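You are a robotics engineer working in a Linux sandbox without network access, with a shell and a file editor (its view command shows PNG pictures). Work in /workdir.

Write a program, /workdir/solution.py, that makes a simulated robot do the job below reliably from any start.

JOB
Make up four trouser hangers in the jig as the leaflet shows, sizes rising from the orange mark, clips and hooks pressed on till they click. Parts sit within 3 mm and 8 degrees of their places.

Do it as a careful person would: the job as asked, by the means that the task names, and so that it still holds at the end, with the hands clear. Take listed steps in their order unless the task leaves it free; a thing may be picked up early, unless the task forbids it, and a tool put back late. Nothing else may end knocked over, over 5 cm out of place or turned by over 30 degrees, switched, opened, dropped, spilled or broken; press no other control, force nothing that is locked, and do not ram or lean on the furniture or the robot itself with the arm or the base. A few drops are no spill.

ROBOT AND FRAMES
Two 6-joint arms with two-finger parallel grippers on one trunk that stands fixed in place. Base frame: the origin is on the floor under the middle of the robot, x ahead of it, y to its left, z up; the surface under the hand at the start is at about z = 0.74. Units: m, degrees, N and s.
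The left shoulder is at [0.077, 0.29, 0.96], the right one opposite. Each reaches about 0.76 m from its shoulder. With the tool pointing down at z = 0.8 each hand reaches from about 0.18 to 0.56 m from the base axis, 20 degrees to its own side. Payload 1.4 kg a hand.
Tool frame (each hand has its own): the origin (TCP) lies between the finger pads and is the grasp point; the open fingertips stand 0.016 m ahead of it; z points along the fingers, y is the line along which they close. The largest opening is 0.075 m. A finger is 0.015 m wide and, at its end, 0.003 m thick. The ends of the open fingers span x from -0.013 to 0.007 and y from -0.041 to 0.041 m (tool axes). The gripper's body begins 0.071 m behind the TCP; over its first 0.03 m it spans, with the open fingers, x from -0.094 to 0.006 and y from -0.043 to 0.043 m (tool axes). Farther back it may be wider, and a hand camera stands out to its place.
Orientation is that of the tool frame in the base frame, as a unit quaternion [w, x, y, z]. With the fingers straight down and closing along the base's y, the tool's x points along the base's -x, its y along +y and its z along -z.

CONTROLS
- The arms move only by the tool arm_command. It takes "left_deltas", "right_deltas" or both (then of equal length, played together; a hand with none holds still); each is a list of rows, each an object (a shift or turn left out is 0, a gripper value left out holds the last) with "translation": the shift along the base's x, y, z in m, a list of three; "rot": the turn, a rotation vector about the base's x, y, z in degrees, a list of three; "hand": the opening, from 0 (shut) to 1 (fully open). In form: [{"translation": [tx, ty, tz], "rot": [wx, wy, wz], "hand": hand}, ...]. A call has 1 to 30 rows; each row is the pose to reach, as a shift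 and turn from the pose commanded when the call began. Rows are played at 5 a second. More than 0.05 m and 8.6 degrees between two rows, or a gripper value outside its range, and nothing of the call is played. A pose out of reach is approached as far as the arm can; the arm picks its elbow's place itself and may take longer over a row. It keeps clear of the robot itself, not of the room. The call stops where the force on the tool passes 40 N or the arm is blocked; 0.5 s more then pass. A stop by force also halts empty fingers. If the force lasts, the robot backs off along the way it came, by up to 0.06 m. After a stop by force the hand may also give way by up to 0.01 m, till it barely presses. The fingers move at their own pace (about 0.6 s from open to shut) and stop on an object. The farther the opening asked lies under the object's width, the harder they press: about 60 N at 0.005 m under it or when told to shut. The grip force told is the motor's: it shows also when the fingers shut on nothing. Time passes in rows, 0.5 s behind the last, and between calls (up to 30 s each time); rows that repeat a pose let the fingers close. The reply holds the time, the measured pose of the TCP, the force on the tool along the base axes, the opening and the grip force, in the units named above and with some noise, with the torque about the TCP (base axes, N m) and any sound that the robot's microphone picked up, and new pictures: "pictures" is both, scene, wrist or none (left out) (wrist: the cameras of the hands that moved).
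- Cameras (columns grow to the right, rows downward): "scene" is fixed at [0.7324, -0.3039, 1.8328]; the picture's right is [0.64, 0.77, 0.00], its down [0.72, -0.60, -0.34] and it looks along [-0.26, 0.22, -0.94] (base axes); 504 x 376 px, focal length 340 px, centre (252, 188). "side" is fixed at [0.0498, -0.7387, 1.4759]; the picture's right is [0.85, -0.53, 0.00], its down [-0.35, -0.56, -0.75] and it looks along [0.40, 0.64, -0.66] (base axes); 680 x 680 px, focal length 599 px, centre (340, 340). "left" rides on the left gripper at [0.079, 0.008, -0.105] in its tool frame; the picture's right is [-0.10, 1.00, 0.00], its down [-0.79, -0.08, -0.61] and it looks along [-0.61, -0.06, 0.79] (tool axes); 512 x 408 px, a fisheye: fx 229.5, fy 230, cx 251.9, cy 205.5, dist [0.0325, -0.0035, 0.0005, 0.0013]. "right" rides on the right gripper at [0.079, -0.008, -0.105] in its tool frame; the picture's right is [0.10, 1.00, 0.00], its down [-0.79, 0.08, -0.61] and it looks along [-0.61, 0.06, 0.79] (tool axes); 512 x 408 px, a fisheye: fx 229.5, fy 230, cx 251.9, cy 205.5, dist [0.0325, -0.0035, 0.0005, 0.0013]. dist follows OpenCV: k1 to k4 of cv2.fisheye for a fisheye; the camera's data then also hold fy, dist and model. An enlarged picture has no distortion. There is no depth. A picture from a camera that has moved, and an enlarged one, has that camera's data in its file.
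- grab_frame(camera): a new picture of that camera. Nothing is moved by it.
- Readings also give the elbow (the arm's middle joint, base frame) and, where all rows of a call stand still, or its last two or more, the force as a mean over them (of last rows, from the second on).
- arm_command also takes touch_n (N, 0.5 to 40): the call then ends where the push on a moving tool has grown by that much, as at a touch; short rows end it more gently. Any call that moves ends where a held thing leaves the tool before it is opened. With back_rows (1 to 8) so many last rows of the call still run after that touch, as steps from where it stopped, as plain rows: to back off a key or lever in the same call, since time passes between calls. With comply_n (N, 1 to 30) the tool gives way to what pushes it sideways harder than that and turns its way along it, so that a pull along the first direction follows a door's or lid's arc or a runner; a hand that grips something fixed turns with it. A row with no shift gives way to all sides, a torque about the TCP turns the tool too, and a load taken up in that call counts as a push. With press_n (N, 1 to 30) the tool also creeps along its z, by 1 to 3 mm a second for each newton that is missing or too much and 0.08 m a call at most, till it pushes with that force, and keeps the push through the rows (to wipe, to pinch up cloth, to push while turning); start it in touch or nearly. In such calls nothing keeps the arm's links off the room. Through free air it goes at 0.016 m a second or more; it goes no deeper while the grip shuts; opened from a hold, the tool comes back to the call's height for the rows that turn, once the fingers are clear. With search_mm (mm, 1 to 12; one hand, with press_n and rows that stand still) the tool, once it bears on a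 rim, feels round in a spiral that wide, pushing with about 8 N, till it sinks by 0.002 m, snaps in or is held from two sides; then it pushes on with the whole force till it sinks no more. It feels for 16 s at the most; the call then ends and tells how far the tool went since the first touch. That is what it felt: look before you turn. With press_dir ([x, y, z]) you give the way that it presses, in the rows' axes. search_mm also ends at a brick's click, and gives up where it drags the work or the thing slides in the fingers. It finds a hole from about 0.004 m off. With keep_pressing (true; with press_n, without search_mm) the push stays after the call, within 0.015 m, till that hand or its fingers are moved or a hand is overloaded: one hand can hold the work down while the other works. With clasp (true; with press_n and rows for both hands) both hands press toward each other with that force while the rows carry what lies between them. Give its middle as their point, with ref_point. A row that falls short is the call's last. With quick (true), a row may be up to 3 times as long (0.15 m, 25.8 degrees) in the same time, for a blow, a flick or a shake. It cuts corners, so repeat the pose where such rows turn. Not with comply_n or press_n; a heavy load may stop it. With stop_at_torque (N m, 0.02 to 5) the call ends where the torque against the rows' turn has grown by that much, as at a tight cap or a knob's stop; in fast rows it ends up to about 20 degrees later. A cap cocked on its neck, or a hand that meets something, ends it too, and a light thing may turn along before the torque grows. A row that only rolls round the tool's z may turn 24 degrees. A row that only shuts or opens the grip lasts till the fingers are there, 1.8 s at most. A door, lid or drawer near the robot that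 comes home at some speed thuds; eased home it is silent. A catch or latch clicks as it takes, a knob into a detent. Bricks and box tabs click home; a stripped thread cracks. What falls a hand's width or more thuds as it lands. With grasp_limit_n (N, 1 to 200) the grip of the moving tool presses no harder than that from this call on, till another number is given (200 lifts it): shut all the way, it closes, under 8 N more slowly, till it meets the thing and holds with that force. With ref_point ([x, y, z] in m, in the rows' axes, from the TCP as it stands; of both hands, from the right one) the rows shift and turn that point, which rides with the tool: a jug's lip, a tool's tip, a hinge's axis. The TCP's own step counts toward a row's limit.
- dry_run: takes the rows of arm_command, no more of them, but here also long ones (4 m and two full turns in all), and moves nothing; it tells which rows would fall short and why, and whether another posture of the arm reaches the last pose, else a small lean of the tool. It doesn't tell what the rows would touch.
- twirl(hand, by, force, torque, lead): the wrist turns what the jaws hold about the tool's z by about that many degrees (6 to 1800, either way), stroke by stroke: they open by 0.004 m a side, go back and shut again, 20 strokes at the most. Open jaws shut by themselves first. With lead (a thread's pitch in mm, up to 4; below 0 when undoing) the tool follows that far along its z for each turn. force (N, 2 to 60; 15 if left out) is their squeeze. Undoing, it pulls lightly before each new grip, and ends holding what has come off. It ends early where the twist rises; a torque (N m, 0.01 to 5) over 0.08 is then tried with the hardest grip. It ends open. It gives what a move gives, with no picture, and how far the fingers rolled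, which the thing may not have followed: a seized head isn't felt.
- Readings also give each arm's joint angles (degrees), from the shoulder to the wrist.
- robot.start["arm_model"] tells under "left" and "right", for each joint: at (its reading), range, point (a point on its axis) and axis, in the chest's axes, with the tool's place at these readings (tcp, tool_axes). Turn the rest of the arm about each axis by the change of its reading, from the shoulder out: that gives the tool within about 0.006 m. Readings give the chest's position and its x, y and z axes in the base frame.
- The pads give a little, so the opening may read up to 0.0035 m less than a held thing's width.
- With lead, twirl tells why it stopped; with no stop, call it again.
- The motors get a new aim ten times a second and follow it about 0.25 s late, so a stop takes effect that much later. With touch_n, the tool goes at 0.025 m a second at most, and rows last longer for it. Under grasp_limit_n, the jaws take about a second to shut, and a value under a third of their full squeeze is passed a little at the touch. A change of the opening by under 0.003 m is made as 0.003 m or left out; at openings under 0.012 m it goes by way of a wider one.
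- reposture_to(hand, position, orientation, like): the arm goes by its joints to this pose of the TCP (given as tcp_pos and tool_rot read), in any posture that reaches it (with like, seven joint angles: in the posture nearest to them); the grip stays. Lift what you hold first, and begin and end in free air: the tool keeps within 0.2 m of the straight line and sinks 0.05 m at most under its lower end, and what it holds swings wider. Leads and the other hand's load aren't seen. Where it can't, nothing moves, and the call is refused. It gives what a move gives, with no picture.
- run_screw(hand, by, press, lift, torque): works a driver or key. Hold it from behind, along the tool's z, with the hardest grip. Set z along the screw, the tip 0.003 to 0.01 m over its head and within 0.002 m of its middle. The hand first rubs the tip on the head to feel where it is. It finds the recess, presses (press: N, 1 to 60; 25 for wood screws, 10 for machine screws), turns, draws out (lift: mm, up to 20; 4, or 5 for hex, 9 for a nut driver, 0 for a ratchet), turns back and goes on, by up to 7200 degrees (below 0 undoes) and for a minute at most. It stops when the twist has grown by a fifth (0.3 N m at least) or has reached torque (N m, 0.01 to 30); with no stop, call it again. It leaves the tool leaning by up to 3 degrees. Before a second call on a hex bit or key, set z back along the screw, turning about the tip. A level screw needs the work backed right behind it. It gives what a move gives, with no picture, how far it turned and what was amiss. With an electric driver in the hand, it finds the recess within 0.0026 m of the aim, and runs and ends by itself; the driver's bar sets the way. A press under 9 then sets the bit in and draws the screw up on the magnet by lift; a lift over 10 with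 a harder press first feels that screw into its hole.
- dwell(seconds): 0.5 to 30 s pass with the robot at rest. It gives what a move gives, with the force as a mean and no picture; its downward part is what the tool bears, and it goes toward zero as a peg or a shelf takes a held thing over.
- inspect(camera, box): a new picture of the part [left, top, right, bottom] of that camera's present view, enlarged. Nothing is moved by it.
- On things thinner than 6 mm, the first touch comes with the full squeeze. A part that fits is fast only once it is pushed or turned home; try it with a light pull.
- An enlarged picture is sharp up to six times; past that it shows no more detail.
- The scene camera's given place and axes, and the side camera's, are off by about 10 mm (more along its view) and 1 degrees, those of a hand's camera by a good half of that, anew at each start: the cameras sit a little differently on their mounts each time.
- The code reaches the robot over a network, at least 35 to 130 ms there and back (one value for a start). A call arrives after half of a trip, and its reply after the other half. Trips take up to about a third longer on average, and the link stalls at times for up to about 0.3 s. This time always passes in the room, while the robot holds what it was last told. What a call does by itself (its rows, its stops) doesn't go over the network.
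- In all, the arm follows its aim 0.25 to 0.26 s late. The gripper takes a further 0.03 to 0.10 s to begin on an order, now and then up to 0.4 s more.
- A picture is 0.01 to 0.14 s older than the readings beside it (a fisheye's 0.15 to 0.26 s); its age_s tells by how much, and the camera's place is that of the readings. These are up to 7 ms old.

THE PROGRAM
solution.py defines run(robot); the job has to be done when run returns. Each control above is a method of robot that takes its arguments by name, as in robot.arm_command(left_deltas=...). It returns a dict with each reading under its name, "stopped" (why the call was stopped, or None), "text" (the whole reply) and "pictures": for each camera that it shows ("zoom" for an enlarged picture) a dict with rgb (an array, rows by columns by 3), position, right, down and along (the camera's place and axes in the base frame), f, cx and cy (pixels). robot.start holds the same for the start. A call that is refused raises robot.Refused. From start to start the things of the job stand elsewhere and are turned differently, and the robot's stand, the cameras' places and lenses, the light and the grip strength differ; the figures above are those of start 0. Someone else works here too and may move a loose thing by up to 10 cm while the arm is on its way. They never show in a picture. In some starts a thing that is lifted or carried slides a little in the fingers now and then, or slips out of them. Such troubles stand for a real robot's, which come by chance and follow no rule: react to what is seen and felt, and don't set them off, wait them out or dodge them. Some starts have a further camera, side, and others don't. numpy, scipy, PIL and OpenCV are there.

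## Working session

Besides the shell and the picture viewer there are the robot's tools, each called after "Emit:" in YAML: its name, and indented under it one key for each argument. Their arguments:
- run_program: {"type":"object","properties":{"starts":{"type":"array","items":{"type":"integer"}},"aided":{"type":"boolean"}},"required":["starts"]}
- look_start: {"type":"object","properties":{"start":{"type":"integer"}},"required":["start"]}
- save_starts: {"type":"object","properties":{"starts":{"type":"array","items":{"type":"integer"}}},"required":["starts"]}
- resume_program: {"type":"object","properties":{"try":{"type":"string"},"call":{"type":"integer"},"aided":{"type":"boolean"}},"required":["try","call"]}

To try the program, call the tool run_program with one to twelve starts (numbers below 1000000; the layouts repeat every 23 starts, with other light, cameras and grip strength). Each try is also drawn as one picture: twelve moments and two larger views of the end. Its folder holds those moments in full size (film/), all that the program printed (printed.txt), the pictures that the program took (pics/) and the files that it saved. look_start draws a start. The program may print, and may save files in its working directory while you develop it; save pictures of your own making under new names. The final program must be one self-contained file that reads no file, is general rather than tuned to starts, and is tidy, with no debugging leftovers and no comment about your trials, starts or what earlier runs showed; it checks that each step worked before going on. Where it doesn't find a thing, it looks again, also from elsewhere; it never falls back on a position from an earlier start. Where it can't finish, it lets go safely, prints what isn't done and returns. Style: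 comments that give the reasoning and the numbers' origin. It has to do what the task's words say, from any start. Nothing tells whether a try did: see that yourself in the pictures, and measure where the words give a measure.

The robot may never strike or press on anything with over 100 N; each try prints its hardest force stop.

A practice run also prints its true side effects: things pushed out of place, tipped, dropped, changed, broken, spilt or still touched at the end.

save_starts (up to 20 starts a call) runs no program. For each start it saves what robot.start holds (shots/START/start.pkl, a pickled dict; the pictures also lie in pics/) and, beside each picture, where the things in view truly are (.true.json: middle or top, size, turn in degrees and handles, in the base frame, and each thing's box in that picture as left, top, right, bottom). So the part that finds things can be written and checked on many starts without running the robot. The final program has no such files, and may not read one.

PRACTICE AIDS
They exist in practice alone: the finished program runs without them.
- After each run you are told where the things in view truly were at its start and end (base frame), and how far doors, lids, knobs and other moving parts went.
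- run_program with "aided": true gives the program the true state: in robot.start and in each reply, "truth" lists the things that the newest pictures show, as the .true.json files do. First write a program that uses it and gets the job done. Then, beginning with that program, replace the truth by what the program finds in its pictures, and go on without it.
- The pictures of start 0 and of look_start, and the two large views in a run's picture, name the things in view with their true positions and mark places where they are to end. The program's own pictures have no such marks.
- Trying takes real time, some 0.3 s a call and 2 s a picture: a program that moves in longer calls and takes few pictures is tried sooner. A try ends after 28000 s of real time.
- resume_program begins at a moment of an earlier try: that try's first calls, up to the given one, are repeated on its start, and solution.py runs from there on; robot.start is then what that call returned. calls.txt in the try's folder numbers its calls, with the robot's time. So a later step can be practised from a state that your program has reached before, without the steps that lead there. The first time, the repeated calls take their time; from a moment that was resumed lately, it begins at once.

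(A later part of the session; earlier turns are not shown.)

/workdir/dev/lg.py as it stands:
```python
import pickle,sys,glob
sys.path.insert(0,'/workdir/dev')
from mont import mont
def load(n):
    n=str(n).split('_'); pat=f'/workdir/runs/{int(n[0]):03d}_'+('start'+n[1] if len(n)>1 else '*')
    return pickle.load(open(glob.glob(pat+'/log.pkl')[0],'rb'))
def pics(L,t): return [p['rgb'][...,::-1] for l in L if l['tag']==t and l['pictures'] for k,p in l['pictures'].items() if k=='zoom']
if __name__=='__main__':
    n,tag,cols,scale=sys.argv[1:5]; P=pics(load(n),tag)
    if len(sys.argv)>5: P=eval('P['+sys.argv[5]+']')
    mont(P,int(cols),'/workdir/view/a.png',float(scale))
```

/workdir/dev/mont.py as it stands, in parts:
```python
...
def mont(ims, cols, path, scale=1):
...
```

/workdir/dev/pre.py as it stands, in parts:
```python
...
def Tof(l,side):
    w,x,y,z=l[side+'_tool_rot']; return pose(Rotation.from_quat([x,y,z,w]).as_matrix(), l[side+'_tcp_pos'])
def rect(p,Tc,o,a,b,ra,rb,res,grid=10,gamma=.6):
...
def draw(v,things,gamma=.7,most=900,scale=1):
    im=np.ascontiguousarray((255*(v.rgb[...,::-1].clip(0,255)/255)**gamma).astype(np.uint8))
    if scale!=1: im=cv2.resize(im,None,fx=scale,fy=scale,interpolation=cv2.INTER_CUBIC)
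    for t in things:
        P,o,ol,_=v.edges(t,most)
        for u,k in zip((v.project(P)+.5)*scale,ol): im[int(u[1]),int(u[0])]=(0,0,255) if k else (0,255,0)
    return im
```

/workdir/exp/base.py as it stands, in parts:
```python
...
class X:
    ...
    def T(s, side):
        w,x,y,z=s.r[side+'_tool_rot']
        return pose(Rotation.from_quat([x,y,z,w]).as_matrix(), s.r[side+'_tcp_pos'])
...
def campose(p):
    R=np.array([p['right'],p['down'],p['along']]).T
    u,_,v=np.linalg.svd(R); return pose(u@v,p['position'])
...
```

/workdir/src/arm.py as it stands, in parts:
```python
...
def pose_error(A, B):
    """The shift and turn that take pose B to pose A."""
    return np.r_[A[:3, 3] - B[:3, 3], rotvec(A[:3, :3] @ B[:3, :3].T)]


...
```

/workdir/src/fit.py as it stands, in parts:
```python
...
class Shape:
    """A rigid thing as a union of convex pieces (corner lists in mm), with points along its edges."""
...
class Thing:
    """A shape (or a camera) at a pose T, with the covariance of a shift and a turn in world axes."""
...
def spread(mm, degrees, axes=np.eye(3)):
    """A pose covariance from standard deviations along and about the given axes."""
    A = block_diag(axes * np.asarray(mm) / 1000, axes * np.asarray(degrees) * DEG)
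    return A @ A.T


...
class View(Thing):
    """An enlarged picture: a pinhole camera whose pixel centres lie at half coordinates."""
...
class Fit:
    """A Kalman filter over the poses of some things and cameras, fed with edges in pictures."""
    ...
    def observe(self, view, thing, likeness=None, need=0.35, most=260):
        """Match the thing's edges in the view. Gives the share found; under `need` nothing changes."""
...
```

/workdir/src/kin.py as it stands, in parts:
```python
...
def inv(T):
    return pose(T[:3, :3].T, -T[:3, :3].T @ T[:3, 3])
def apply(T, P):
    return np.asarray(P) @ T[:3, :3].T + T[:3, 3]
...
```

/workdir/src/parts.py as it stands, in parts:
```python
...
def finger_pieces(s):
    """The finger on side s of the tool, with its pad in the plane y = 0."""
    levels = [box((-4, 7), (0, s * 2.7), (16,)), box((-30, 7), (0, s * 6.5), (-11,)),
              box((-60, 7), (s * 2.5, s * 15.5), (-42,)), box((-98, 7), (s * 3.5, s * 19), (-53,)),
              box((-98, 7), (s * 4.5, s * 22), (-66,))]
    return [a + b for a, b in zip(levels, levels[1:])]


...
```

View /workdir/start0/pics/000_side.png

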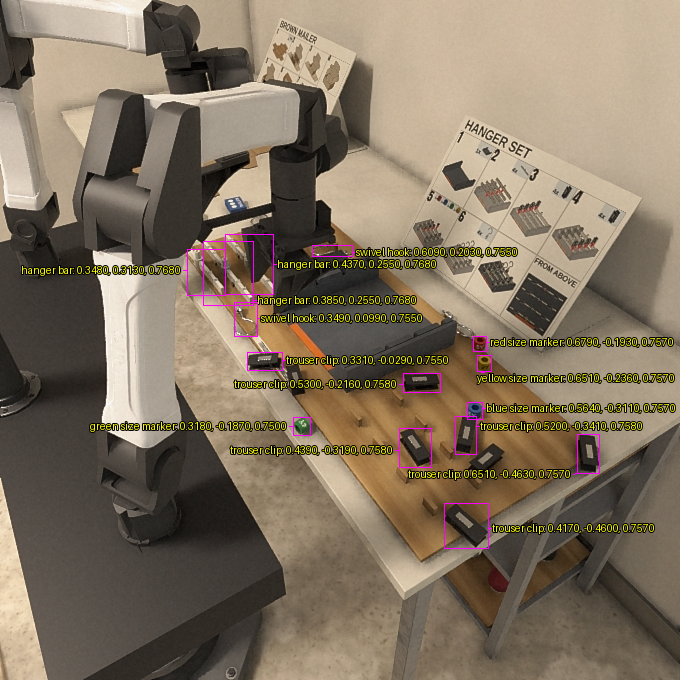

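View /workdir/runs/008_start11/film.png

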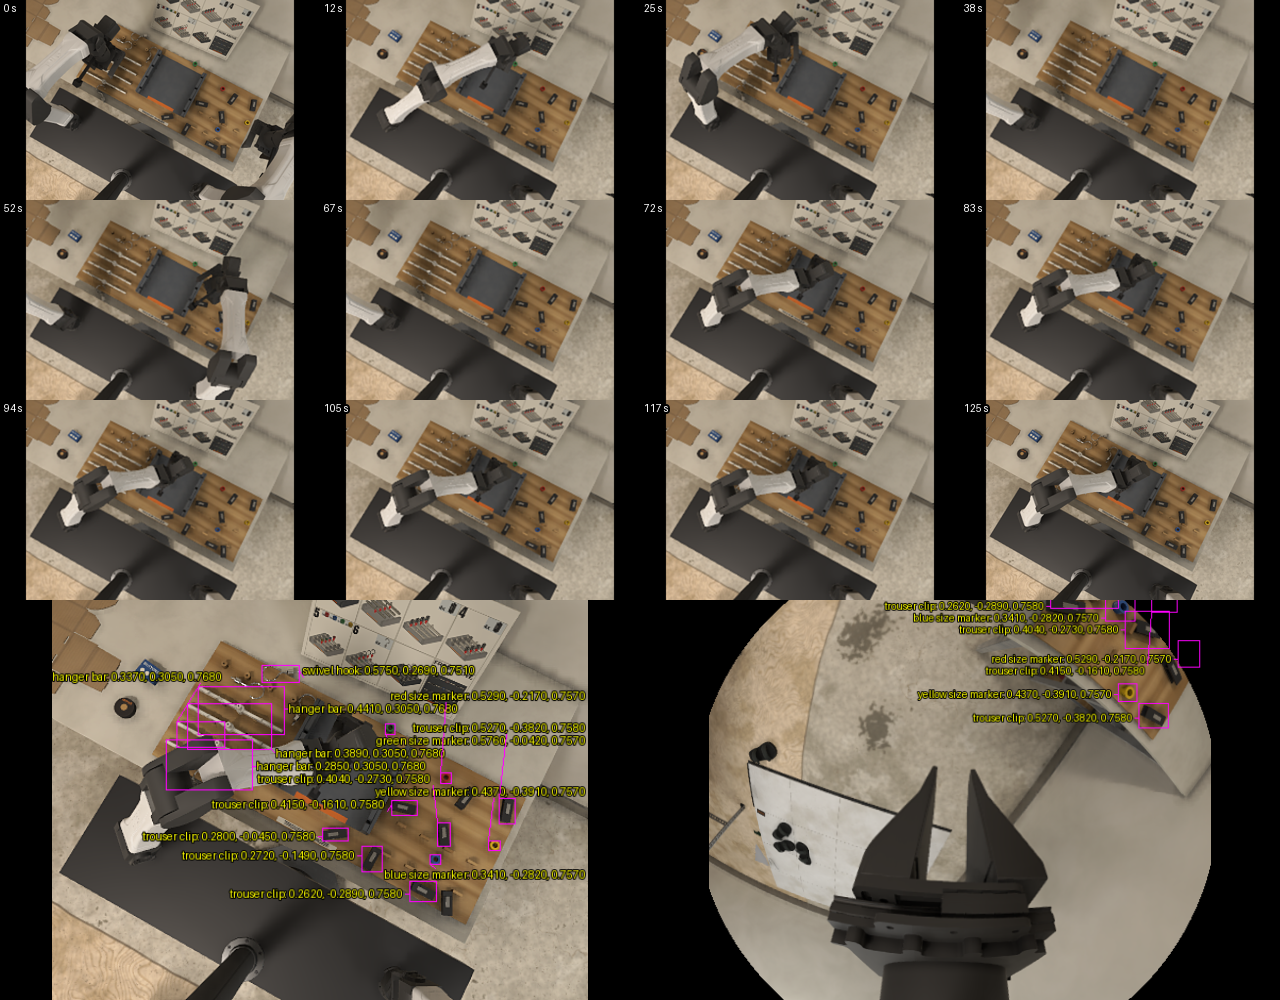

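```bash
cd /workdir && ls view; cat exp/e3.py exp/e4.py; cat dev/pshapes.py dev/bundle.py; cat shots/0/pics/*scene.true.json | head -c 1500; ls shots/0/pics
```

```text
a.png
b.png
c.png
def run(robot):
    x=X(robot); park(x)
    for az,el in ((180,88),(-126,30),(54,30),(144,35),(-36,40),(100,50)): view_from(x,'right',[.324,-.493,.758],az,el,.15,.045,'clip',.785)
    for az,el in ((180,88),(180,35),(-100,40)): view_from(x,'right',[.401,-.275,.757],az,el,.14,.03,'marker')
    for az,el in ((180,88),(90,35),(180,35),(130,50)): view_from(x,'right',[.29,-.18,.785],az,el,.15,.04,'slot',.82)
    x.rows('right',[{'translation':[0,0,.04]},{'translation':[0,0,.08]}]); park(x)
    for az,el in ((180,88),(180,40),(0,45),(90,40)):
        view_from(x,'left',[.391,.205,.77],az,el,.17,.035,'bar',.82); look(x,'left',[.391,.29,.765],.045,'bar')
    for az,el in ((180,80),(180,65),(150,40),(-130,40)): view_from(x,'left',[.538,.288,.749],az,el,.17,.06,'hook',.81)
    x.save()
def run(robot):
    x=X(robot); s='left'
    x.go('right',pose(rz(-1.2)@DOWN,[.16,-.58,1.0]))
    def cmd(Ts,tag,**k):
        nonlocal C
        rows=[{'translation':(t[:3,3]-C[:3,3]).tolist(),'rot':(rotvec(t[:3,:3]@C[:3,:3].T)/DEG).tolist()} for t in Ts]
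        x.rows(s,rows,tag,**k); C=Ts[-1]; x.log[-1]['C']=C
    R=ry(-40*DEG)@DOWN
    x.go(s,pose(R,[.45,-.06,.95]),hand=0); x.go(s,pose(R,[.45,-.06,.80]),hand=0)
    C=x.T(s); q0=ik(s,C)
    for d in [*np.arange(1,9),*np.arange(7,-9,-1),*np.arange(-7,1),10,0,-10,0,30,0,-30,0]:
        cmd([fk(s,q0+d*.15*DEG*np.array([1,1,-1,1,1,1]))],'dead')
    cmd([C]*3,'dead')
    look(x,s,[.47,-.085,.77],.12,'pic')
    for z in (.78,.77,.765,.76,.755,.75,.745,.74,.735,.74,.75,.76,.77,.78):
        cmd([pose(R,[.45,-.06,z])]*3,'press')
        if x.r['stopped']: break
        if z==.74: look(x,s,[.47,-.085,.77],.12,'pic')
    x.go(s,pose(R,[.45,-.06,.785]),tag='t')
    x.rows(s,[{'translation':[0,0,-.002*k]} for k in range(1,21)],'t',touch_n=4)
    x.rows(s,[{}]*3,'t')
    x.rows(s,[{'translation':[0,0,.01]}]*3,'t')
    x.rows(s,[{}]*20,'t',press_n=25,press_dir=[0,0,-1])
    x.rows(s,[{}]*3,'t')
    x.rows(s,[{'translation':[0,0,.01]}]*3,'t')
    x.rows(s,[{}]*20,'t',press_n=25,press_dir=[0,0,-1],keep_pressing=True)
    look(x,s,[.47,-.085,.77],.12,'pic')
    x.rows(s,[{'translation':[0,0,.04]}]*3,'t')
    for r in np.arange(.5,.64,.01):
        T=pose(R,[r,-.06,.82]); q=ik(s,T); r=x.take(robot.dry_run(left_deltas=[{'translation':(T[:3,3]-x.T(s)[:3,3]).tolist()}]),'dry'); x.log[-1]['q']=q
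    x.save()
P0=dict(jx=115,jy=130,jf=3,jin=110,jsf=38,jtop=52,jtop2=52,jend=120.8,jsw=3.8,jch=2.5,jcz=4,jch2=2.5,ox=15,oy=70,pitch=30,
 bw=3.0,bh=18,hh=22,hr=10,nr=6,nh=38,hole=2.5,b1=60,b2=90,bd=4,bz=0,
 cw=11,co=7,ci=3.5,cl=44,cwz=39.5,cch=5,ce=5.5,ty=9.5,tz=55.3,ty2=7.2,tz2=56,ty0=4.5,pw=4,pz0=22,pz1=43,pt=7.4,
 mr=11,mi=6.6,mh=16, bx=-15,bdx=170,bdy=430,
 pr=2,pl=11,kr=7.5,k1=25,k2=29,kr2=4,wr=2,st=42,lr=20.5,lz=71.5,a0=-75,a1=195)
P0.update(h0=3,be=.5,bt2=5,bd=3,b1=64.5,b2=92,hh=21.5,jf=4,jsf=41,jsw=3.85,jch=2,jch2=2,jcz=3.4,ox=14,co=8.1,ci=4,cl=45,cwz=41,cch=4.4,ce=6,ty=9.5,tz=55.5,ty2=6.9,ty0=4.6,pz0=20,pz1=44,pt=8.7,mi=6.4,bx=-19.6,pl=12,k1=26,k2=29.5,st=45,lr=20.3,lz=71.7,a0=-71,a1=199)
def jig(p):
    globals().update(p); out=[box((-jx,jx),(-jy,jy),(0,jf)),box((-jx-.2,-jx+ox),(-oy,oy),(0,jf+.3))]
    xs=[-jx-jsw,-3*pitch,-pitch,pitch,3*pitch,jx+jsw]
    for s in(-1,1):
        out.append(box((-jx,jx),(s*jin,s*jy),(jf,jsf)))
        out.append([(x,s*y,z) for x in(-jx,jx) for y,z in((jend,jsf),(jy,jsf),(jy,jtop2),(jend+jch2,jtop2),(jend,jtop2-jcz))])
            out.append(box((a+jsw,b-jsw),(s*jin,s*jend),(jsf,jtop-jcz))+box((a+jsw+jch,b-jsw-jch),(s*jin,s*jend),(jtop,)))
    return out
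def board(p):
    globals().update(p); return [box((bx-bdx,bx+bdx),(-bdy,bdy),(-9,0))]
def tube(r0,r1,z0,z1,n=20):
    t=np.arange(n+1)*2*math.pi/n
    return [[(r*math.cos(a),r*math.sin(a),z) for r in(r0,r1) for z in(z0,z1) for a in t[k:k+2]] for k in range(n)]
def bar(p):
    globals().update(p)
    return [box((-bw,bw),(-120,120),(0,bh)),lathe([(hr,h0),(hr,hh)]),lathe([(nr,hh),(nr,nh)]),lathe([(hole,nh-1),(hole,nh+.25)],12)]+[
      [(x,s*c+y,bh+z) for x in(-bw,bw) for y,z in((-bd,0),(-be,bt2),(be,bt2),(bd,0))] for s in(-1,1) for c in(b1,b2)]
def clip(p):
    globals().update(p); out=[box((-co,co),(-cw,cw),(cwz,cl))]
    for s in(-1,1):
        out.append([(s*x,y,z) for y in(-cw,cw) for x,z in((ce,0),(co,0),(co,cwz),(ci,cwz),(ci,cch))])
        out.append([(s*x,y,z) for y in(-cw,cw) for x,z in((ty0,cl),(co,cl),(ty,tz),(ty2,tz2))])
        out.append(box((s*co,s*pt),(-pw,pw),(pz0,pz1)))
    return out
def marker(p):
    globals().update(p); return [lathe([(mr,0),(mr,mh)]),lathe([(mi,-.25),(mi,mh+.25)])]
def hook(p):
    globals().update(p)
    path=np.array([(0,k2),(0,st)]+[(-lr*math.cos(a),lz+lr*math.sin(a)) for a in np.linspace(a0,a1,15)*DEG])
    d=np.diff(path,axis=0); d/=np.linalg.norm(d,axis=1)[:,None]; d=np.vstack([d[:1],d])+np.vstack([d,d[-1:]]); d*=2/(d*d).sum(1)[:,None]
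    rings=[[(wr*math.cos(a),y+wr*math.sin(a)*v,z-wr*math.sin(a)*u) for a in np.arange(12)*30*DEG] for (y,z),(u,v) in zip(path,d)]
    return [lathe([(pr-.8,0),(pr,1.2),(pr,pl)],12),lathe([(kr,pl),(kr,k1),(kr2,k2)])]+[a+b for a,b in zip(rings,rings[1:])]
exec(open('/workdir/dev/pre.py').read()); exec(open('/workdir/dev/pshapes.py').read())
def bary(S):
    off=np.cumsum([0]+[len(p) for p in S.pieces]); A=[];B=[];W=[]
    for p,d,k in zip(S.points,S.along,S.owner):
        C=S.pieces[k]-p; t=C@d; on=np.linalg.norm(C-t[:,None]*d,axis=1)<1e-7
        a=np.where(on&(t<0),-t,9).argmin(); b=np.where(on&(t>0),t,9).argmin()
        A.append(off[k]+a);B.append(off[k]+b);W.append(-t[a]/(t[b]-t[a]))
    return np.array(A),np.array(B),np.array(W)[:,None]
def bundle(make,P,keys,views,step,blurs=(3,3,2,2,1.5,1,1,1),prior=2,cov=None,like=None):
    Pin=dict(P)
    for blur in blurs:
        S=Shape(make(P),step); th=Thing(S,np.eye(4)); a,b,w=bary(S); C0=S.corners
        D=[]
        for k in keys:
            d=(np.vstack(make({**P,k:P[k]+.01}))/1000-C0)/.01; D.append((1-w)*d[a]+w*d[b])
        D=np.array(D); pr=np.array([prior*(8 if k in('a0','a1') else 1) for k in keys]); H=np.diag(1/pr**2); g=np.array([Pin[k]-P[k] for k in keys])/pr**2; back=[]; Q=[]
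        for v in views:
            pts,out,ol,ids=v.edges(th,900)
            if len(pts)<30: continue
            depth=(pts-v.T[:3,3])@v.T[:3,2]; n=out@v.T[:3,:2]; fl=np.linalg.norm(n,axis=1); sc=v.f/depth/fl
            pl,wt=v.steps_across(v.project(pts),n/fl[:,None],int(3*blur+3),ol,like,3)
            near=wt*np.exp(-.5*(pl/blur)**2); tot=near.sum(1)+1e-9; r=(near*pl).sum(1)/tot; tr=tot/(tot+.15)/blur**2; Q.append(near.max(1)[ol].mean())
            Jc=-sc[:,None]*np.hstack([out,np.cross(pts-v.T[:3,3],out)]); Jp=sc[:,None]*np.einsum('knj,nj->nk',D[:,ids],out)
            Hc=np.linalg.inv(Jc.T@(Jc*tr[:,None])+np.linalg.inv(spread(10,3))); Hx=Jp.T@(Jc*tr[:,None]); gc=Jc.T@(tr*r)
            H+=Jp.T@(Jp*tr[:,None])-Hx@Hc@Hx.T; g+=Jp.T@(tr*r)-Hx@Hc@gc; back.append((v,Hc,Hx,gc))
        d=np.linalg.solve(H,g)
        for k,x in zip(keys,d): P[k]+=x
        for v,Hc,Hx,gc in back: v.T=nudged(v.T,Hc@(gc-Hx.T@d))
    print(make.__name__,'q',np.mean(Q).round(2),' '.join(f'{k}={P[k]:.2f}' for k in keys))
    return Thing(Shape(make(P),step),np.eye(4))
def mkviews(L,tags,W,th,cov,need=.3):
    out=[]
    for l in L:
        if l['tag'] in tags:
            p=l['pictures']['zoom']; v=View(p,inv(W)@campose(p),cov.copy()); v.l=l; v.W=W
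            if Fit(v).observe(v,th,need=need)>=need: out.append(v)
    return out
{"time_s": 0.0, "things": [{"name": "hanger bar", "centre": [0.385, 0.255, 0.768], "size": [0.24, 0.02, 0.038], "yaw": -90.0, "tilt": 0, "foot_top_z": [0.749, 0.787], "box": [288, 105, 340, 146]}, {"name": "yellow size marker", "centre": [0.651, -0.236, 0.757], "size": [0.022, 0.022, 0.016], "yaw": 93.0, "tilt": 0, "foot_top_z": [0.749, 0.765], "box": [251, 271, 258, 279]}, {"name": "hanger bar", "centre": [0.437, 0.255, 0.768], "size": [0.24, 0.02, 0.038], "yaw": -90.0, "tilt": 0, "foot_top_z": [0.749, 0.787], "box": [298, 115, 350, 157]}, {"name": "green size marker", "centre": [0.318, -0.187, 0.75], "size": [0.022, 0.022, 0.016], "yaw": 100.0, "tilt": 90, "foot_top_z": [0.736, 0.765], "box": [199, 182, 207, 190]}, {"name": "hanger bar", "centre": [0.489, 0.255, 0.768], "size": [0.24, 0.02, 0.038], "yaw": -90.0, "tilt": 0, "foot_top_z": [0.749, 0.787], "box": [308, 125, 360, 167]}, {"name": "blue size marker", "centre": [0.564, -0.311, 0.757], "size": [0.022, 0.022, 0.016], "yaw": -67.0, "tilt": 0, "foot_top_z": [0.749, 0.765], "box": [214, 264, 221, 272]}, {"name": "hanger bar", "centre": [0.348, 0.313, 0.768], "size": [0.24, 0.02, 0.038], "yaw": 91.0, "tilt": 0, "foot_top_z": [0.749, 0.787], "box": [294, 90, 344, 130]}, {"name": "red size marker", "centre": [0.679, -0.193, 0.757], "size": [0.022, 0.022, 0.016], "yaw": -35.0, "tilt": 0, "foot_top_z": [0.749, 0.765], "box": [267, 269, 275, 277]}, {"name": "trouser clip", "centre": [0.53, -0.216, 0.758], "size": [0.022, 0.01000_left.json
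000_left.png
000_left.true.json
000_right.json
000_right.png
000_right.true.json
000_scene.json
000_scene.png
000_scene.true.json
000_side.json
000_side.png
000_side.true.json
```

```bash
cd /workdir && cat > /tmp/a.py <<'E'
exec(open('/workdir/dev/pre.py').read())
L=load('6_30')
P=pics(L,'clip')[:4]+pics(L,'marker')[1:3]+pics(L,'bar')[2:6]+pics(L,'hook')[:2]
mont(P,4,'/workdir/view/a.png',.6)
L=load('8_11')
for l in L[-45:]:
    a=l['args']
    if 'left_deltas' in a:
        r=a['left_deltas']; print(round(l['time_s'],1),len(r),(np.array(r[-1]['translation'])*1000).round(1),np.round(r[-1]['rot'],1),(np.array(l['left_tcp_pos'])*1000).round(1),l['left_joint angles'],l['left_wrist_force'])
E
python3 /tmp/a.py
```

```text
88.9 1 [-0.6  0.  -0.5] [0. 0. 0.] [494.5  14.5 853.3] [39.5, 36.3, 0.0, 94.4, 10.5, 117.0, 29.7] [-1.8, 1.7, -0.1]
89.7 1 [-0.2  0.3  1.1] [0. 0. 0.] [494.6  14.3 854.6] [39.5, 36.3, 0.0, 94.3, 10.6, 117.0, 29.7] [-0.7, 0.4, 0.3]
90.5 1 [-0.3  0.5 -0.1] [0. 0. 0.] [494.9  15.4 853.9] [39.4, 36.3, 0.0, 94.4, 10.5, 117.0, 29.6] [0.2, -0.8, -0.3]
91.2 1 [-0.6 -0.5  0.5] [0. 0. 0.] [494.1  14.5 854.1] [39.5, 36.2, 0.0, 94.5, 10.5, 117.0, 29.7] [1.1, -0.9, -0.4]
92.0 1 [0.1 0.3 0.3] [0. 0. 0.] [493.4  15.2 854.3] [39.5, 36.0, 0.0, 94.7, 10.5, 117.0, 29.7] [-0.8, -0.2, 0.1]
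92.8 1 [ 0.8 -0.3  0.2] [0. 0. 0.] [494.5  14.8 855.2] [39.5, 36.1, 0.0, 94.4, 10.6, 117.0, 29.7] [-0.1, 1.0, 0.1]
93.5 1 [-2.8 -1.2 -0.6] [ 0.1  0.1 -0. ] [492.1  13.4 854.4] [39.8, 36.0, 0.0, 94.6, 10.6, 117.1, 29.9] [0.8, -1.1, 0.1]
94.3 1 [-0.4  0.2  0.2] [0. 0. 0.] [492.1  13.4 854.3] [39.8, 36.0, 0.0, 94.6, 10.6, 117.1, 29.9] [0.8, -0.2, -0.6]
95.1 1 [-0.4  0.2  0.2] [0. 0. 0.] [491.   14.  854.3] [39.8, 35.8, 0.0, 95.0, 10.6, 117.1, 29.9] [0.2, -0.5, -0.2]
95.9 1 [ 0.6 -0.4  0.2] [0. 0. 0.] [492.2  14.  855.3] [39.7, 35.9, 0.0, 94.7, 10.7, 117.1, 29.9] [0.6, -0.3, -1.0]
96.7 1 [-0.5 -0.4 -0.7] [0. 0. 0.] [491.6  13.5 854.7] [39.8, 35.9, 0.0, 94.8, 10.6, 117.1, 29.9] [1.3, -0.8, 0.7]
98.3 5 [-23.2  -2.2 -12.8] [0.  0.  0.1] [467.3  11.2 841. ] [42.1, 34.3, 0.0, 100.7, 7.5, 118.5, 31.9] [0.4, -1.0, -1.0]
99.1 1 [1.  0.1 0.8] [0. 0. 0.] [467.8  11.4 841. ] [42.1, 34.3, 0.0, 100.7, 7.4, 118.5, 31.9] [-0.2, 0.2, 0.4]
99.9 1 [ 0.5 -0.1  0.8] [0. 0. 0.] [468.9  11.  842.4] [42.0, 34.4, 0.0, 100.4, 7.4, 118.5, 31.9] [0.1, 1.9, -0.8]
100.7 1 [-0.5  0.2 -0.4] [0. 0. 0.] [468.9  11.  842.5] [42.0, 34.3, 0.0, 100.4, 7.4, 118.5, 31.9] [0.4, 0.1, 0.5]
101.4 1 [-0.5  0.2 -0.5] [0. 0. 0.] [468.9  10.9 842.5] [42.0, 34.3, 0.0, 100.4, 7.4, 118.5, 31.9] [-1.0, -0.1, -0.9]
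102.2 1 [-0.5  0.3 -0.5] [0. 0. 0.] [467.8  12.  841.5] [42.0, 34.2, 0.0, 100.8, 7.3, 118.5, 31.9] [-0.2, -0.7, -0.9]
103.0 1 [ 0.5 -0.7  0.4] [0. 0. 0.] [467.9  11.4 841.6] [42.0, 34.3, 0.0, 100.7, 7.3, 118.5, 31.9] [-0.6, 0.0, -0.5]
103.8 1 [ 0.4 -0.1  0.3] [0. 0. 0.] [469.2  10.7 842.9] [42.0, 34.3, 0.0, 100.4, 7.4, 118.5, 31.9] [-2.2, 1.4, 0.5]
104.5 1 [-0.7  0.5 -0.9] [0. 0. 0.] [467.9  11.1 841.9] [42.1, 34.3, 0.0, 100.7, 7.3, 118.5, 31.9] [0.5, -0.2, -0.3]
105.3 1 [-1.  -0.9 -0.6] [-0.  -0.   0.1] [467.3  10.7 841.9] [42.2, 34.2, 0.0, 100.7, 7.3, 118.5, 32.0] [0.7, -0.8, -0.1]
106.1 1 [-0.4 -0.5 -0.5] [0. 0. 0.] [467.4  10.6 841.5] [42.2, 34.3, 0.0, 100.7, 7.2, 118.5, 32.0] [0.2, -0.1, 1.0]
106.9 1 [-0.5 -0.4 -0.2] [0. 0. 0.] [466.7  10.  841.5] [42.3, 34.3, 0.0, 100.7, 7.2, 118.6, 32.1] [-0.2, -0.5, 0.3]
107.7 1 [ 0.2  0.2 -0.2] [0. 0. 0.] [467.    9.6 841.2] [42.3, 34.4, 0.0, 100.7, 7.2, 118.6, 32.1] [-0.4, 0.9, -0.3]
108.4 1 [-0.1  0.5  0.1] [0. 0. 0.] [467.    9.6 841.2] [42.3, 34.4, 0.0, 100.7, 7.2, 118.6, 32.1] [-0.5, 0.1, 0.2]
109.2 1 [-0.1  0.5  0.1] [0. 0. 0.] [466.3  10.8 840.4] [42.2, 34.3, 0.0, 101.0, 7.2, 118.6, 32.1] [-0.1, 0.3, -0.4]
110.0 1 [ 0.5 -0.6  0.8] [0. 0. 0.] [467.5  10.1 841.7] [42.2, 34.3, 0.0, 100.7, 7.3, 118.6, 32.1] [-1.1, 0.7, -0.7]
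110.7 1 [-0.5  0.1 -0.4] [0. 0. 0.] [466.6  10.  841.2] [42.3, 34.3, 0.0, 100.8, 7.2, 118.6, 32.2] [0.4, -1.0, 0.4]
111.5 1 [0.3 0.2 0.1] [0. 0. 0.] [466.5  10.1 841. ] [42.3, 34.3, 0.0, 100.8, 7.3, 118.6, 32.2] [1.0, -0.8, 0.7]
112.7 3 [ 4.7 10.6 -1.1] [ 0.1 -0.   0.1] [470.4  20.9 840.4] [40.9, 33.6, 0.0, 102.2, 6.2, 118.0, 31.1] [0.8, -0.9, -0.3]
113.5 1 [ 0.7 -0.2 -0.4] [0. 0. 0.] [472.4  20.2 840.6] [40.9, 33.9, 0.0, 101.8, 6.1, 118.0, 31.0] [-1.1, 1.2, 0.3]
114.3 1 [-1.1  0.4 -0.6] [0. 0. 0.] [470.2  21.4 838.7] [40.9, 33.8, 0.0, 102.4, 5.8, 118.0, 31.1] [1.0, -1.6, 0.2]
115.2 1 [ 0.9 -0.7  1.1] [0. 0. 0.] [471.5  20.  840.2] [40.9, 33.8, 0.0, 102.0, 6.0, 118.0, 31.0] [0.7, -0.3, 0.5]
116.0 1 [-0.3  0.6 -0.3] [0. 0. 0.] [471.6  20.  840.3] [40.9, 33.8, 0.0, 102.0, 6.0, 118.0, 31.0] [0.1, -0.5, 0.1]
116.8 1 [-0.3  0.6 -0.4] [0. 0. 0.] [470.8  20.6 839.6] [40.9, 33.8, 0.0, 102.2, 5.9, 118.0, 31.0] [0.0, -1.0, -0.2]
117.6 1 [0.4 0.1 0.3] [0. 0. 0.] [470.9  22.  838.8] [40.8, 33.8, 0.0, 102.3, 5.9, 117.9, 31.0] [0.5, -0.6, 0.2]
118.4 1 [ 0.3 -1.2  1. ] [0. 0. 0.] [471.1  21.  839.4] [40.8, 33.8, 0.0, 102.2, 5.9, 118.0, 31.0] [-0.4, 0.6, -0.6]
119.1 1 [ 0.1 -0.3  0.5] [0. 0. 0.] [472.1  20.2 840.8] [40.8, 33.8, 0.0, 101.9, 6.0, 117.9, 31.0] [-0.2, 0.7, 0.5]
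119.9 1 [ 1.8 -0.9 -0.2] [ 0.1  0.1 -0.2] [473.5  19.  841.5] [40.9, 34.0, 0.0, 101.4, 6.3, 117.9, 31.0] [-0.5, 1.1, -0.4]
120.7 1 [ 0.4  0.3 -0.8] [0. 0. 0.] [473.5  19.  841.5] [40.9, 34.0, 0.0, 101.4, 6.3, 117.9, 31.0] [-1.4, 0.3, 0.4]
121.5 1 [ 0.4  0.3 -0.8] [0. 0. 0.] [474.1  20.4 839.8] [40.7, 34.3, 0.0, 101.3, 6.2, 117.9, 30.9] [-0.1, 1.0, 0.8]
122.3 1 [-0.2 -1.   0.8] [0. 0. 0.] [474.6  18.9 840.8] [40.8, 34.3, 0.0, 101.1, 6.3, 117.9, 30.9] [-1.1, 0.1, -0.3]
123.0 1 [-0.6  0.4 -0.1] [0. 0. 0.] [474.5  19.4 840.2] [40.7, 34.3, 0.0, 101.2, 6.3, 117.9, 30.9] [0.2, -0.4, -0.2]
123.8 1 [-0.5 -0.1  0.4] [0. 0. 0.] [474.3  19.  840.2] [40.8, 34.3, 0.0, 101.2, 6.3, 117.9, 30.9] [-1.0, 0.1, -0.6]
124.6 1 [-0.3  0.3  0.4] [0. 0. 0.] [474.2  19.4 840.7] [40.8, 34.2, 0.0, 101.2, 6.3, 117.9, 30.9] [-0.4, -0.8, -0.4]
```

View /workdir/view/a.png

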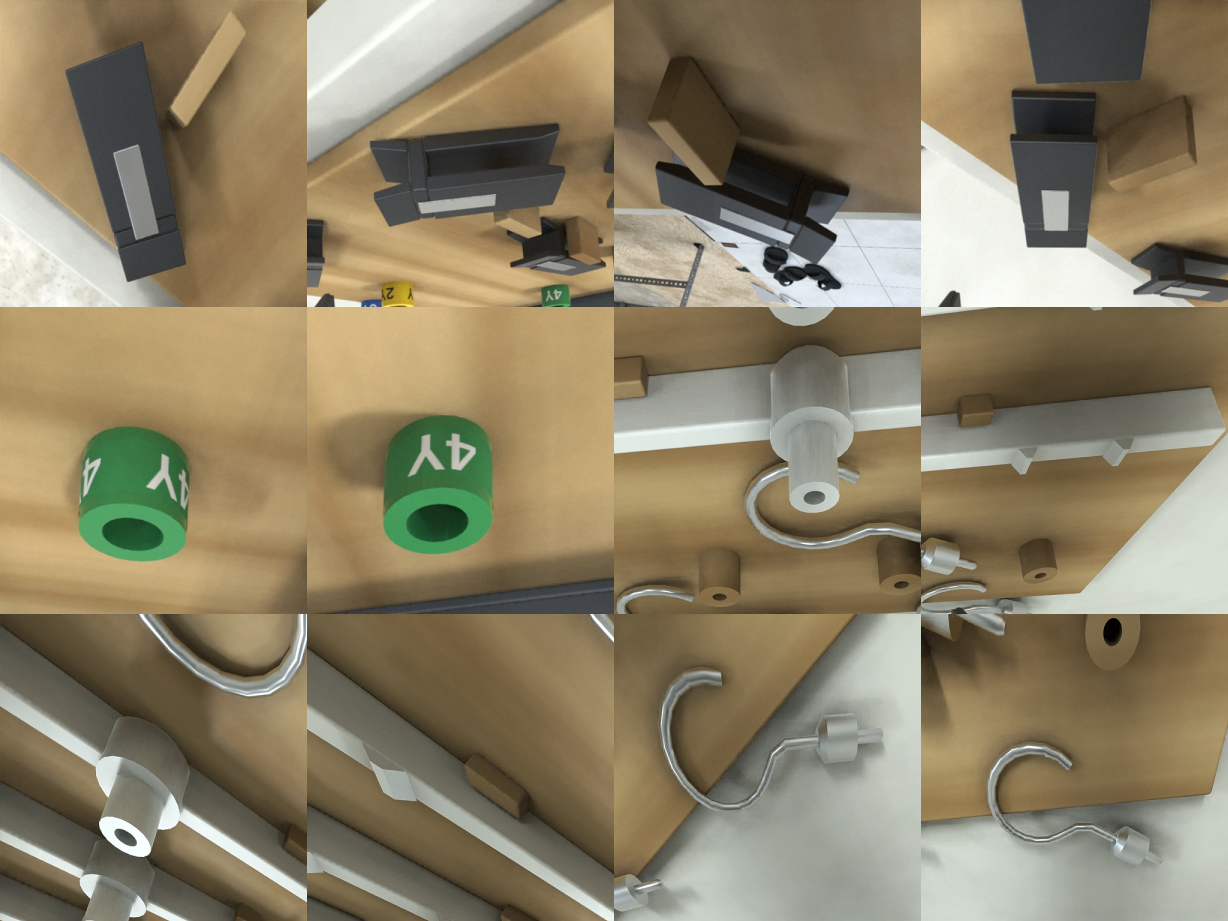

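```bash
cd /workdir && cat exp/e2.py; cat > /tmp/a.py <<'E'
exec(open('/workdir/dev/pre.py').read())
L=load('5_30')
import collections
print(collections.Counter(l['tag'] for l in L if l['pictures']))
E
python3 /tmp/a.py; grep -n "def pix" -A4 exp/base.py; grep -n "def campose" -A3 exp/base.py
```

```text
def run(robot):
    x=X(robot); t0=time.time()
    np.set_printoptions(precision=4,suppress=True,linewidth=160)
    park(x)
    J=np.array([.37,-.06,.77])
    look(x,'scene',J,.18,'jig'); look(x,'side',J,.18,'jig')
    look(x,'scene',J,.5,'board'); look(x,'side',J,.45,'board')
    rng=np.random.default_rng(1)
    C=np.array([[a,b,c] for a in(-.11,.11) for b in(-.135,.135) for c in(-.02,.03)])+J
    cam=robot.start['pictures']['scene']['position']
    for axis,sg in ((1,1),(0,1),(0,-1)):
        best=None
        for k in range(3000):
            p=np.array([.38,-.3,1.15])+rng.normal(0,.04,3); d=(cam-p); d/=np.linalg.norm(d)
            z=np.cross(d,rng.normal(size=3)); z/=np.linalg.norm(z)
            R=np.c_[np.cross(sg*d,z),sg*d,z] if axis==1 else np.c_[sg*d,np.cross(z,sg*d),z]
            T=pose(R,p+.05*z); q=ik('right',T)
            if q is not None and q[2]>.8 and abs(q[0])<.8 and (best is None or abs(q[3:]).max()<best[0]): best=(abs(q[3:]).max(),T)
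        if best is None: print('none',axis,sg); continue
        for h in ((.3,) if axis==1 else (1,0)):
            x.go('right',best[1],hand=h); x.rows('right',[{}]*3)
            T=x.T('right'); look(x,'scene',apply(T,[-.01,0,-.1]),.15,'grip')
        look(x,'scene',apply(T,[-.03,0,-.03]),.07,'grip')
    park(x)
    for side in ('right','left'):
        n=0; M=mount(x,side); p0=robot.start['pictures'][side]
        while n<22:
            T=pose(rot(rng.normal(0,.3,3)*[1,1,0])@rz(rng.uniform(-2.6,2.6))@DOWN,J+[rng.uniform(-.12,.15),rng.uniform(-.25,.25),rng.uniform(.12,.27)])
            q=ik(side,T)
            if q is None or q[2]<.7 or abs(q[3])>1.45 or abs(q[5])>1.95 or lowest(T)<.9: continue
            Tc=T@M
            if Tc[0,3]<.22 or chain(side,q)[0][4,0]<.22 or chain(side,q)[0][4,0]>.55: continue
            u=pix(p0,Tc,C)
            if u[:,1].min()<5 or u[:,1].mean()>165 or u[:,0].min()<70 or u[:,0].max()>440: continue
            n+=1
            x.go(side,T,tag='move'); Mm=x.T(side)
            print(side,n,'err',(Mm[:3,3]-T[:3,3])*1000,(x.q(side)-q)/DEG,x.r['stopped'])
            look(x,side,C,0.005,'view')
        park(x)
    print(time.time()-t0)
    x.save()
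Counter({'view': 44, 'grip': 8, 'jig': 2, 'board': 2})
33:def pix(p,Tc,P):
34-    c=apply(inv(Tc),np.atleast_2d(P))
35-    if p.get('model')=='fisheye':
36-        r=np.hypot(c[:,0],c[:,1]); t=np.arctan2(r,c[:,2]); k=p['dist']
37-        d=t*(1+k[0]*t**2+k[1]*t**4+k[2]*t**6+k[3]*t**8)/np.maximum(r,1e-9)
30:def campose(p):
31-    R=np.array([p['right'],p['down'],p['along']]).T
32-    u,_,v=np.linalg.svd(R); return pose(u@v,p['position'])
33-def pix(p,Tc,P):
```

```bash
cd /workdir && cat > /tmp/a.py <<'E'
exec(open('/workdir/dev/pre.py').read())
out=[]
for r in('5_30','5_7'):
  L=load(r)
  G=[l for l in L if l['tag']=='grip']
  for k,l in enumerate(G):
    p=l['pictures']['zoom']; T=Tof(l,'right'); Tc=campose(p)
    d=apply(inv(T),Tc[:3,3]); print(k,d,p['f'])
    if k in(0,2,5) and r=='5_30':
        a=T[:3,0] if k==0 else T[:3,1]
        out.append(rect(p,Tc,T[:3,3],a,T[:3,2],(-130,130) if k==0 else (-100,100),(-260,40),.5,20))
cv2.imwrite('view/a.png',np.hstack(out))
E
python3 /tmp/a.py
```

```text
0 [-0.0012  1.0902 -0.0493] 1325.2
1 [-0.0012  1.0902 -0.0493] 2806.3
2 [ 1.1745  0.0025 -0.0636] 1445.7
3 [ 1.1765 -0.0029 -0.0405] 1445.7
4 [ 1.1765 -0.0029 -0.0405] 3180.5
5 [-1.0137 -0.     -0.0552] 1247.3
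6 [-1.0119  0.0006 -0.0469] 1239.2
7 [-1.0119  0.0006 -0.0469] 2578.8
0 [-0.0012  0.6977 -0.0473] 850.6
1 [-0.0012  0.6977 -0.0473] 1774.7
2 [-0.6636  0.0046 -0.0464] 816.8
3 [-0.6651 -0.0004 -0.0512] 821.5
4 [-0.6651 -0.0004 -0.0512] 1671.6
```

View /workdir/view/a.png

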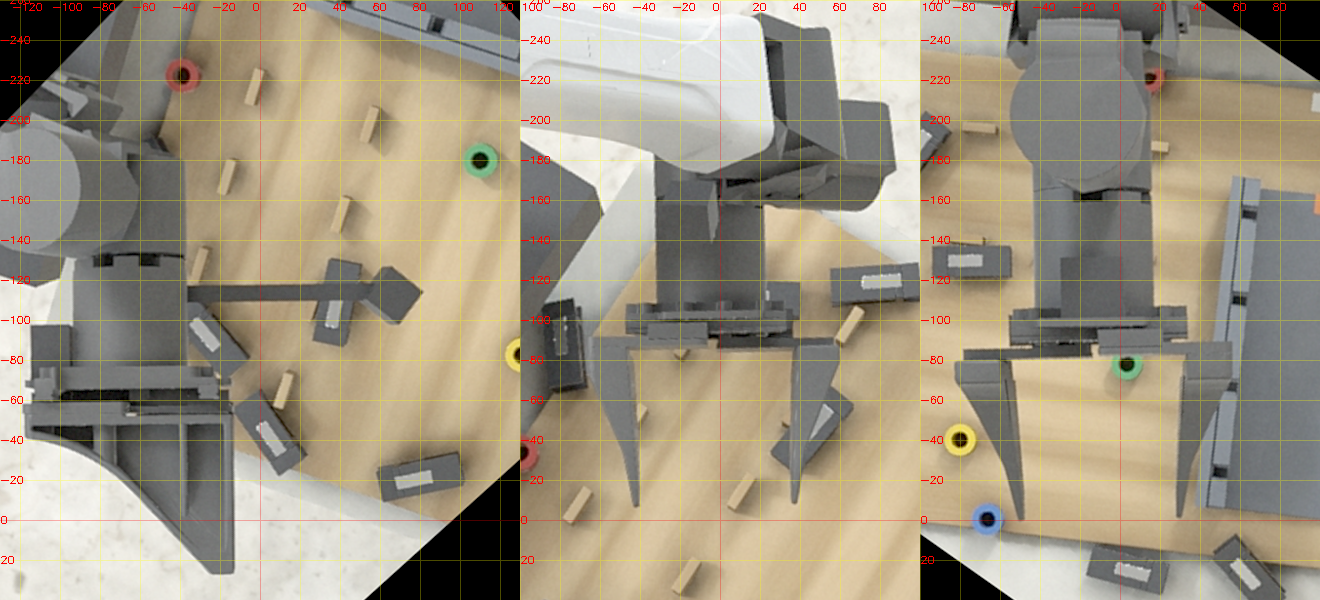

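```bash
cd /workdir
cat > /tmp/a.py <<'E'
exec(open('/workdir/dev/pre.py').read()); exec(open('/workdir/src/parts.py').read()); exec(open('/workdir/src/arm.py').read())
out=[]
for r in('8_11',):
  L=load(r)
  for l in [l for l in L if 'mount' in l]:
    p=l['pictures']['zoom']; g=l[l['cam']+'_finger_gap']; v=View(p,l['mount'],spread(3,.3)); T0=v.T
    S=Shape([np.array(c)+[0,s*g*500,0] for s in(-1,1) for c in finger_pieces(s)]); th=Thing(S,np.eye(4))
    print(g,Fit(v).observe(v,th),pose_error(v.T,T0)*[1000,1000,1000,57,57,57],v.T[:3,3]*1000)
    out.append(draw(v,[th],.5,scale=1.3))
mont(out,2,'view/a.png')
E
python3 /tmp/a.py
```

```text
0.0701 0.6099319927731262 [-1.4176  1.0911  0.1583 -0.3196  0.4299  0.506 ] [ 76.8171   9.0429 -99.209 ]
0.0198 0.5607705824122577 [-1.8541 -0.436  -0.2436 -0.5589  0.2575 -0.1226] [ 76.3806   7.5157 -99.6109]
0.0701 0.6217440697924314 [ 4.8886 -2.5378 -4.3086  0.1745  0.7429 -0.2445] [  70.4137   -6.8426 -105.5539]
0.0202 0.6080791263850688 [ 4.654  -2.1558 -3.7968  0.1182  0.2996  0.0364] [  70.1792   -6.4606 -105.0421]
```

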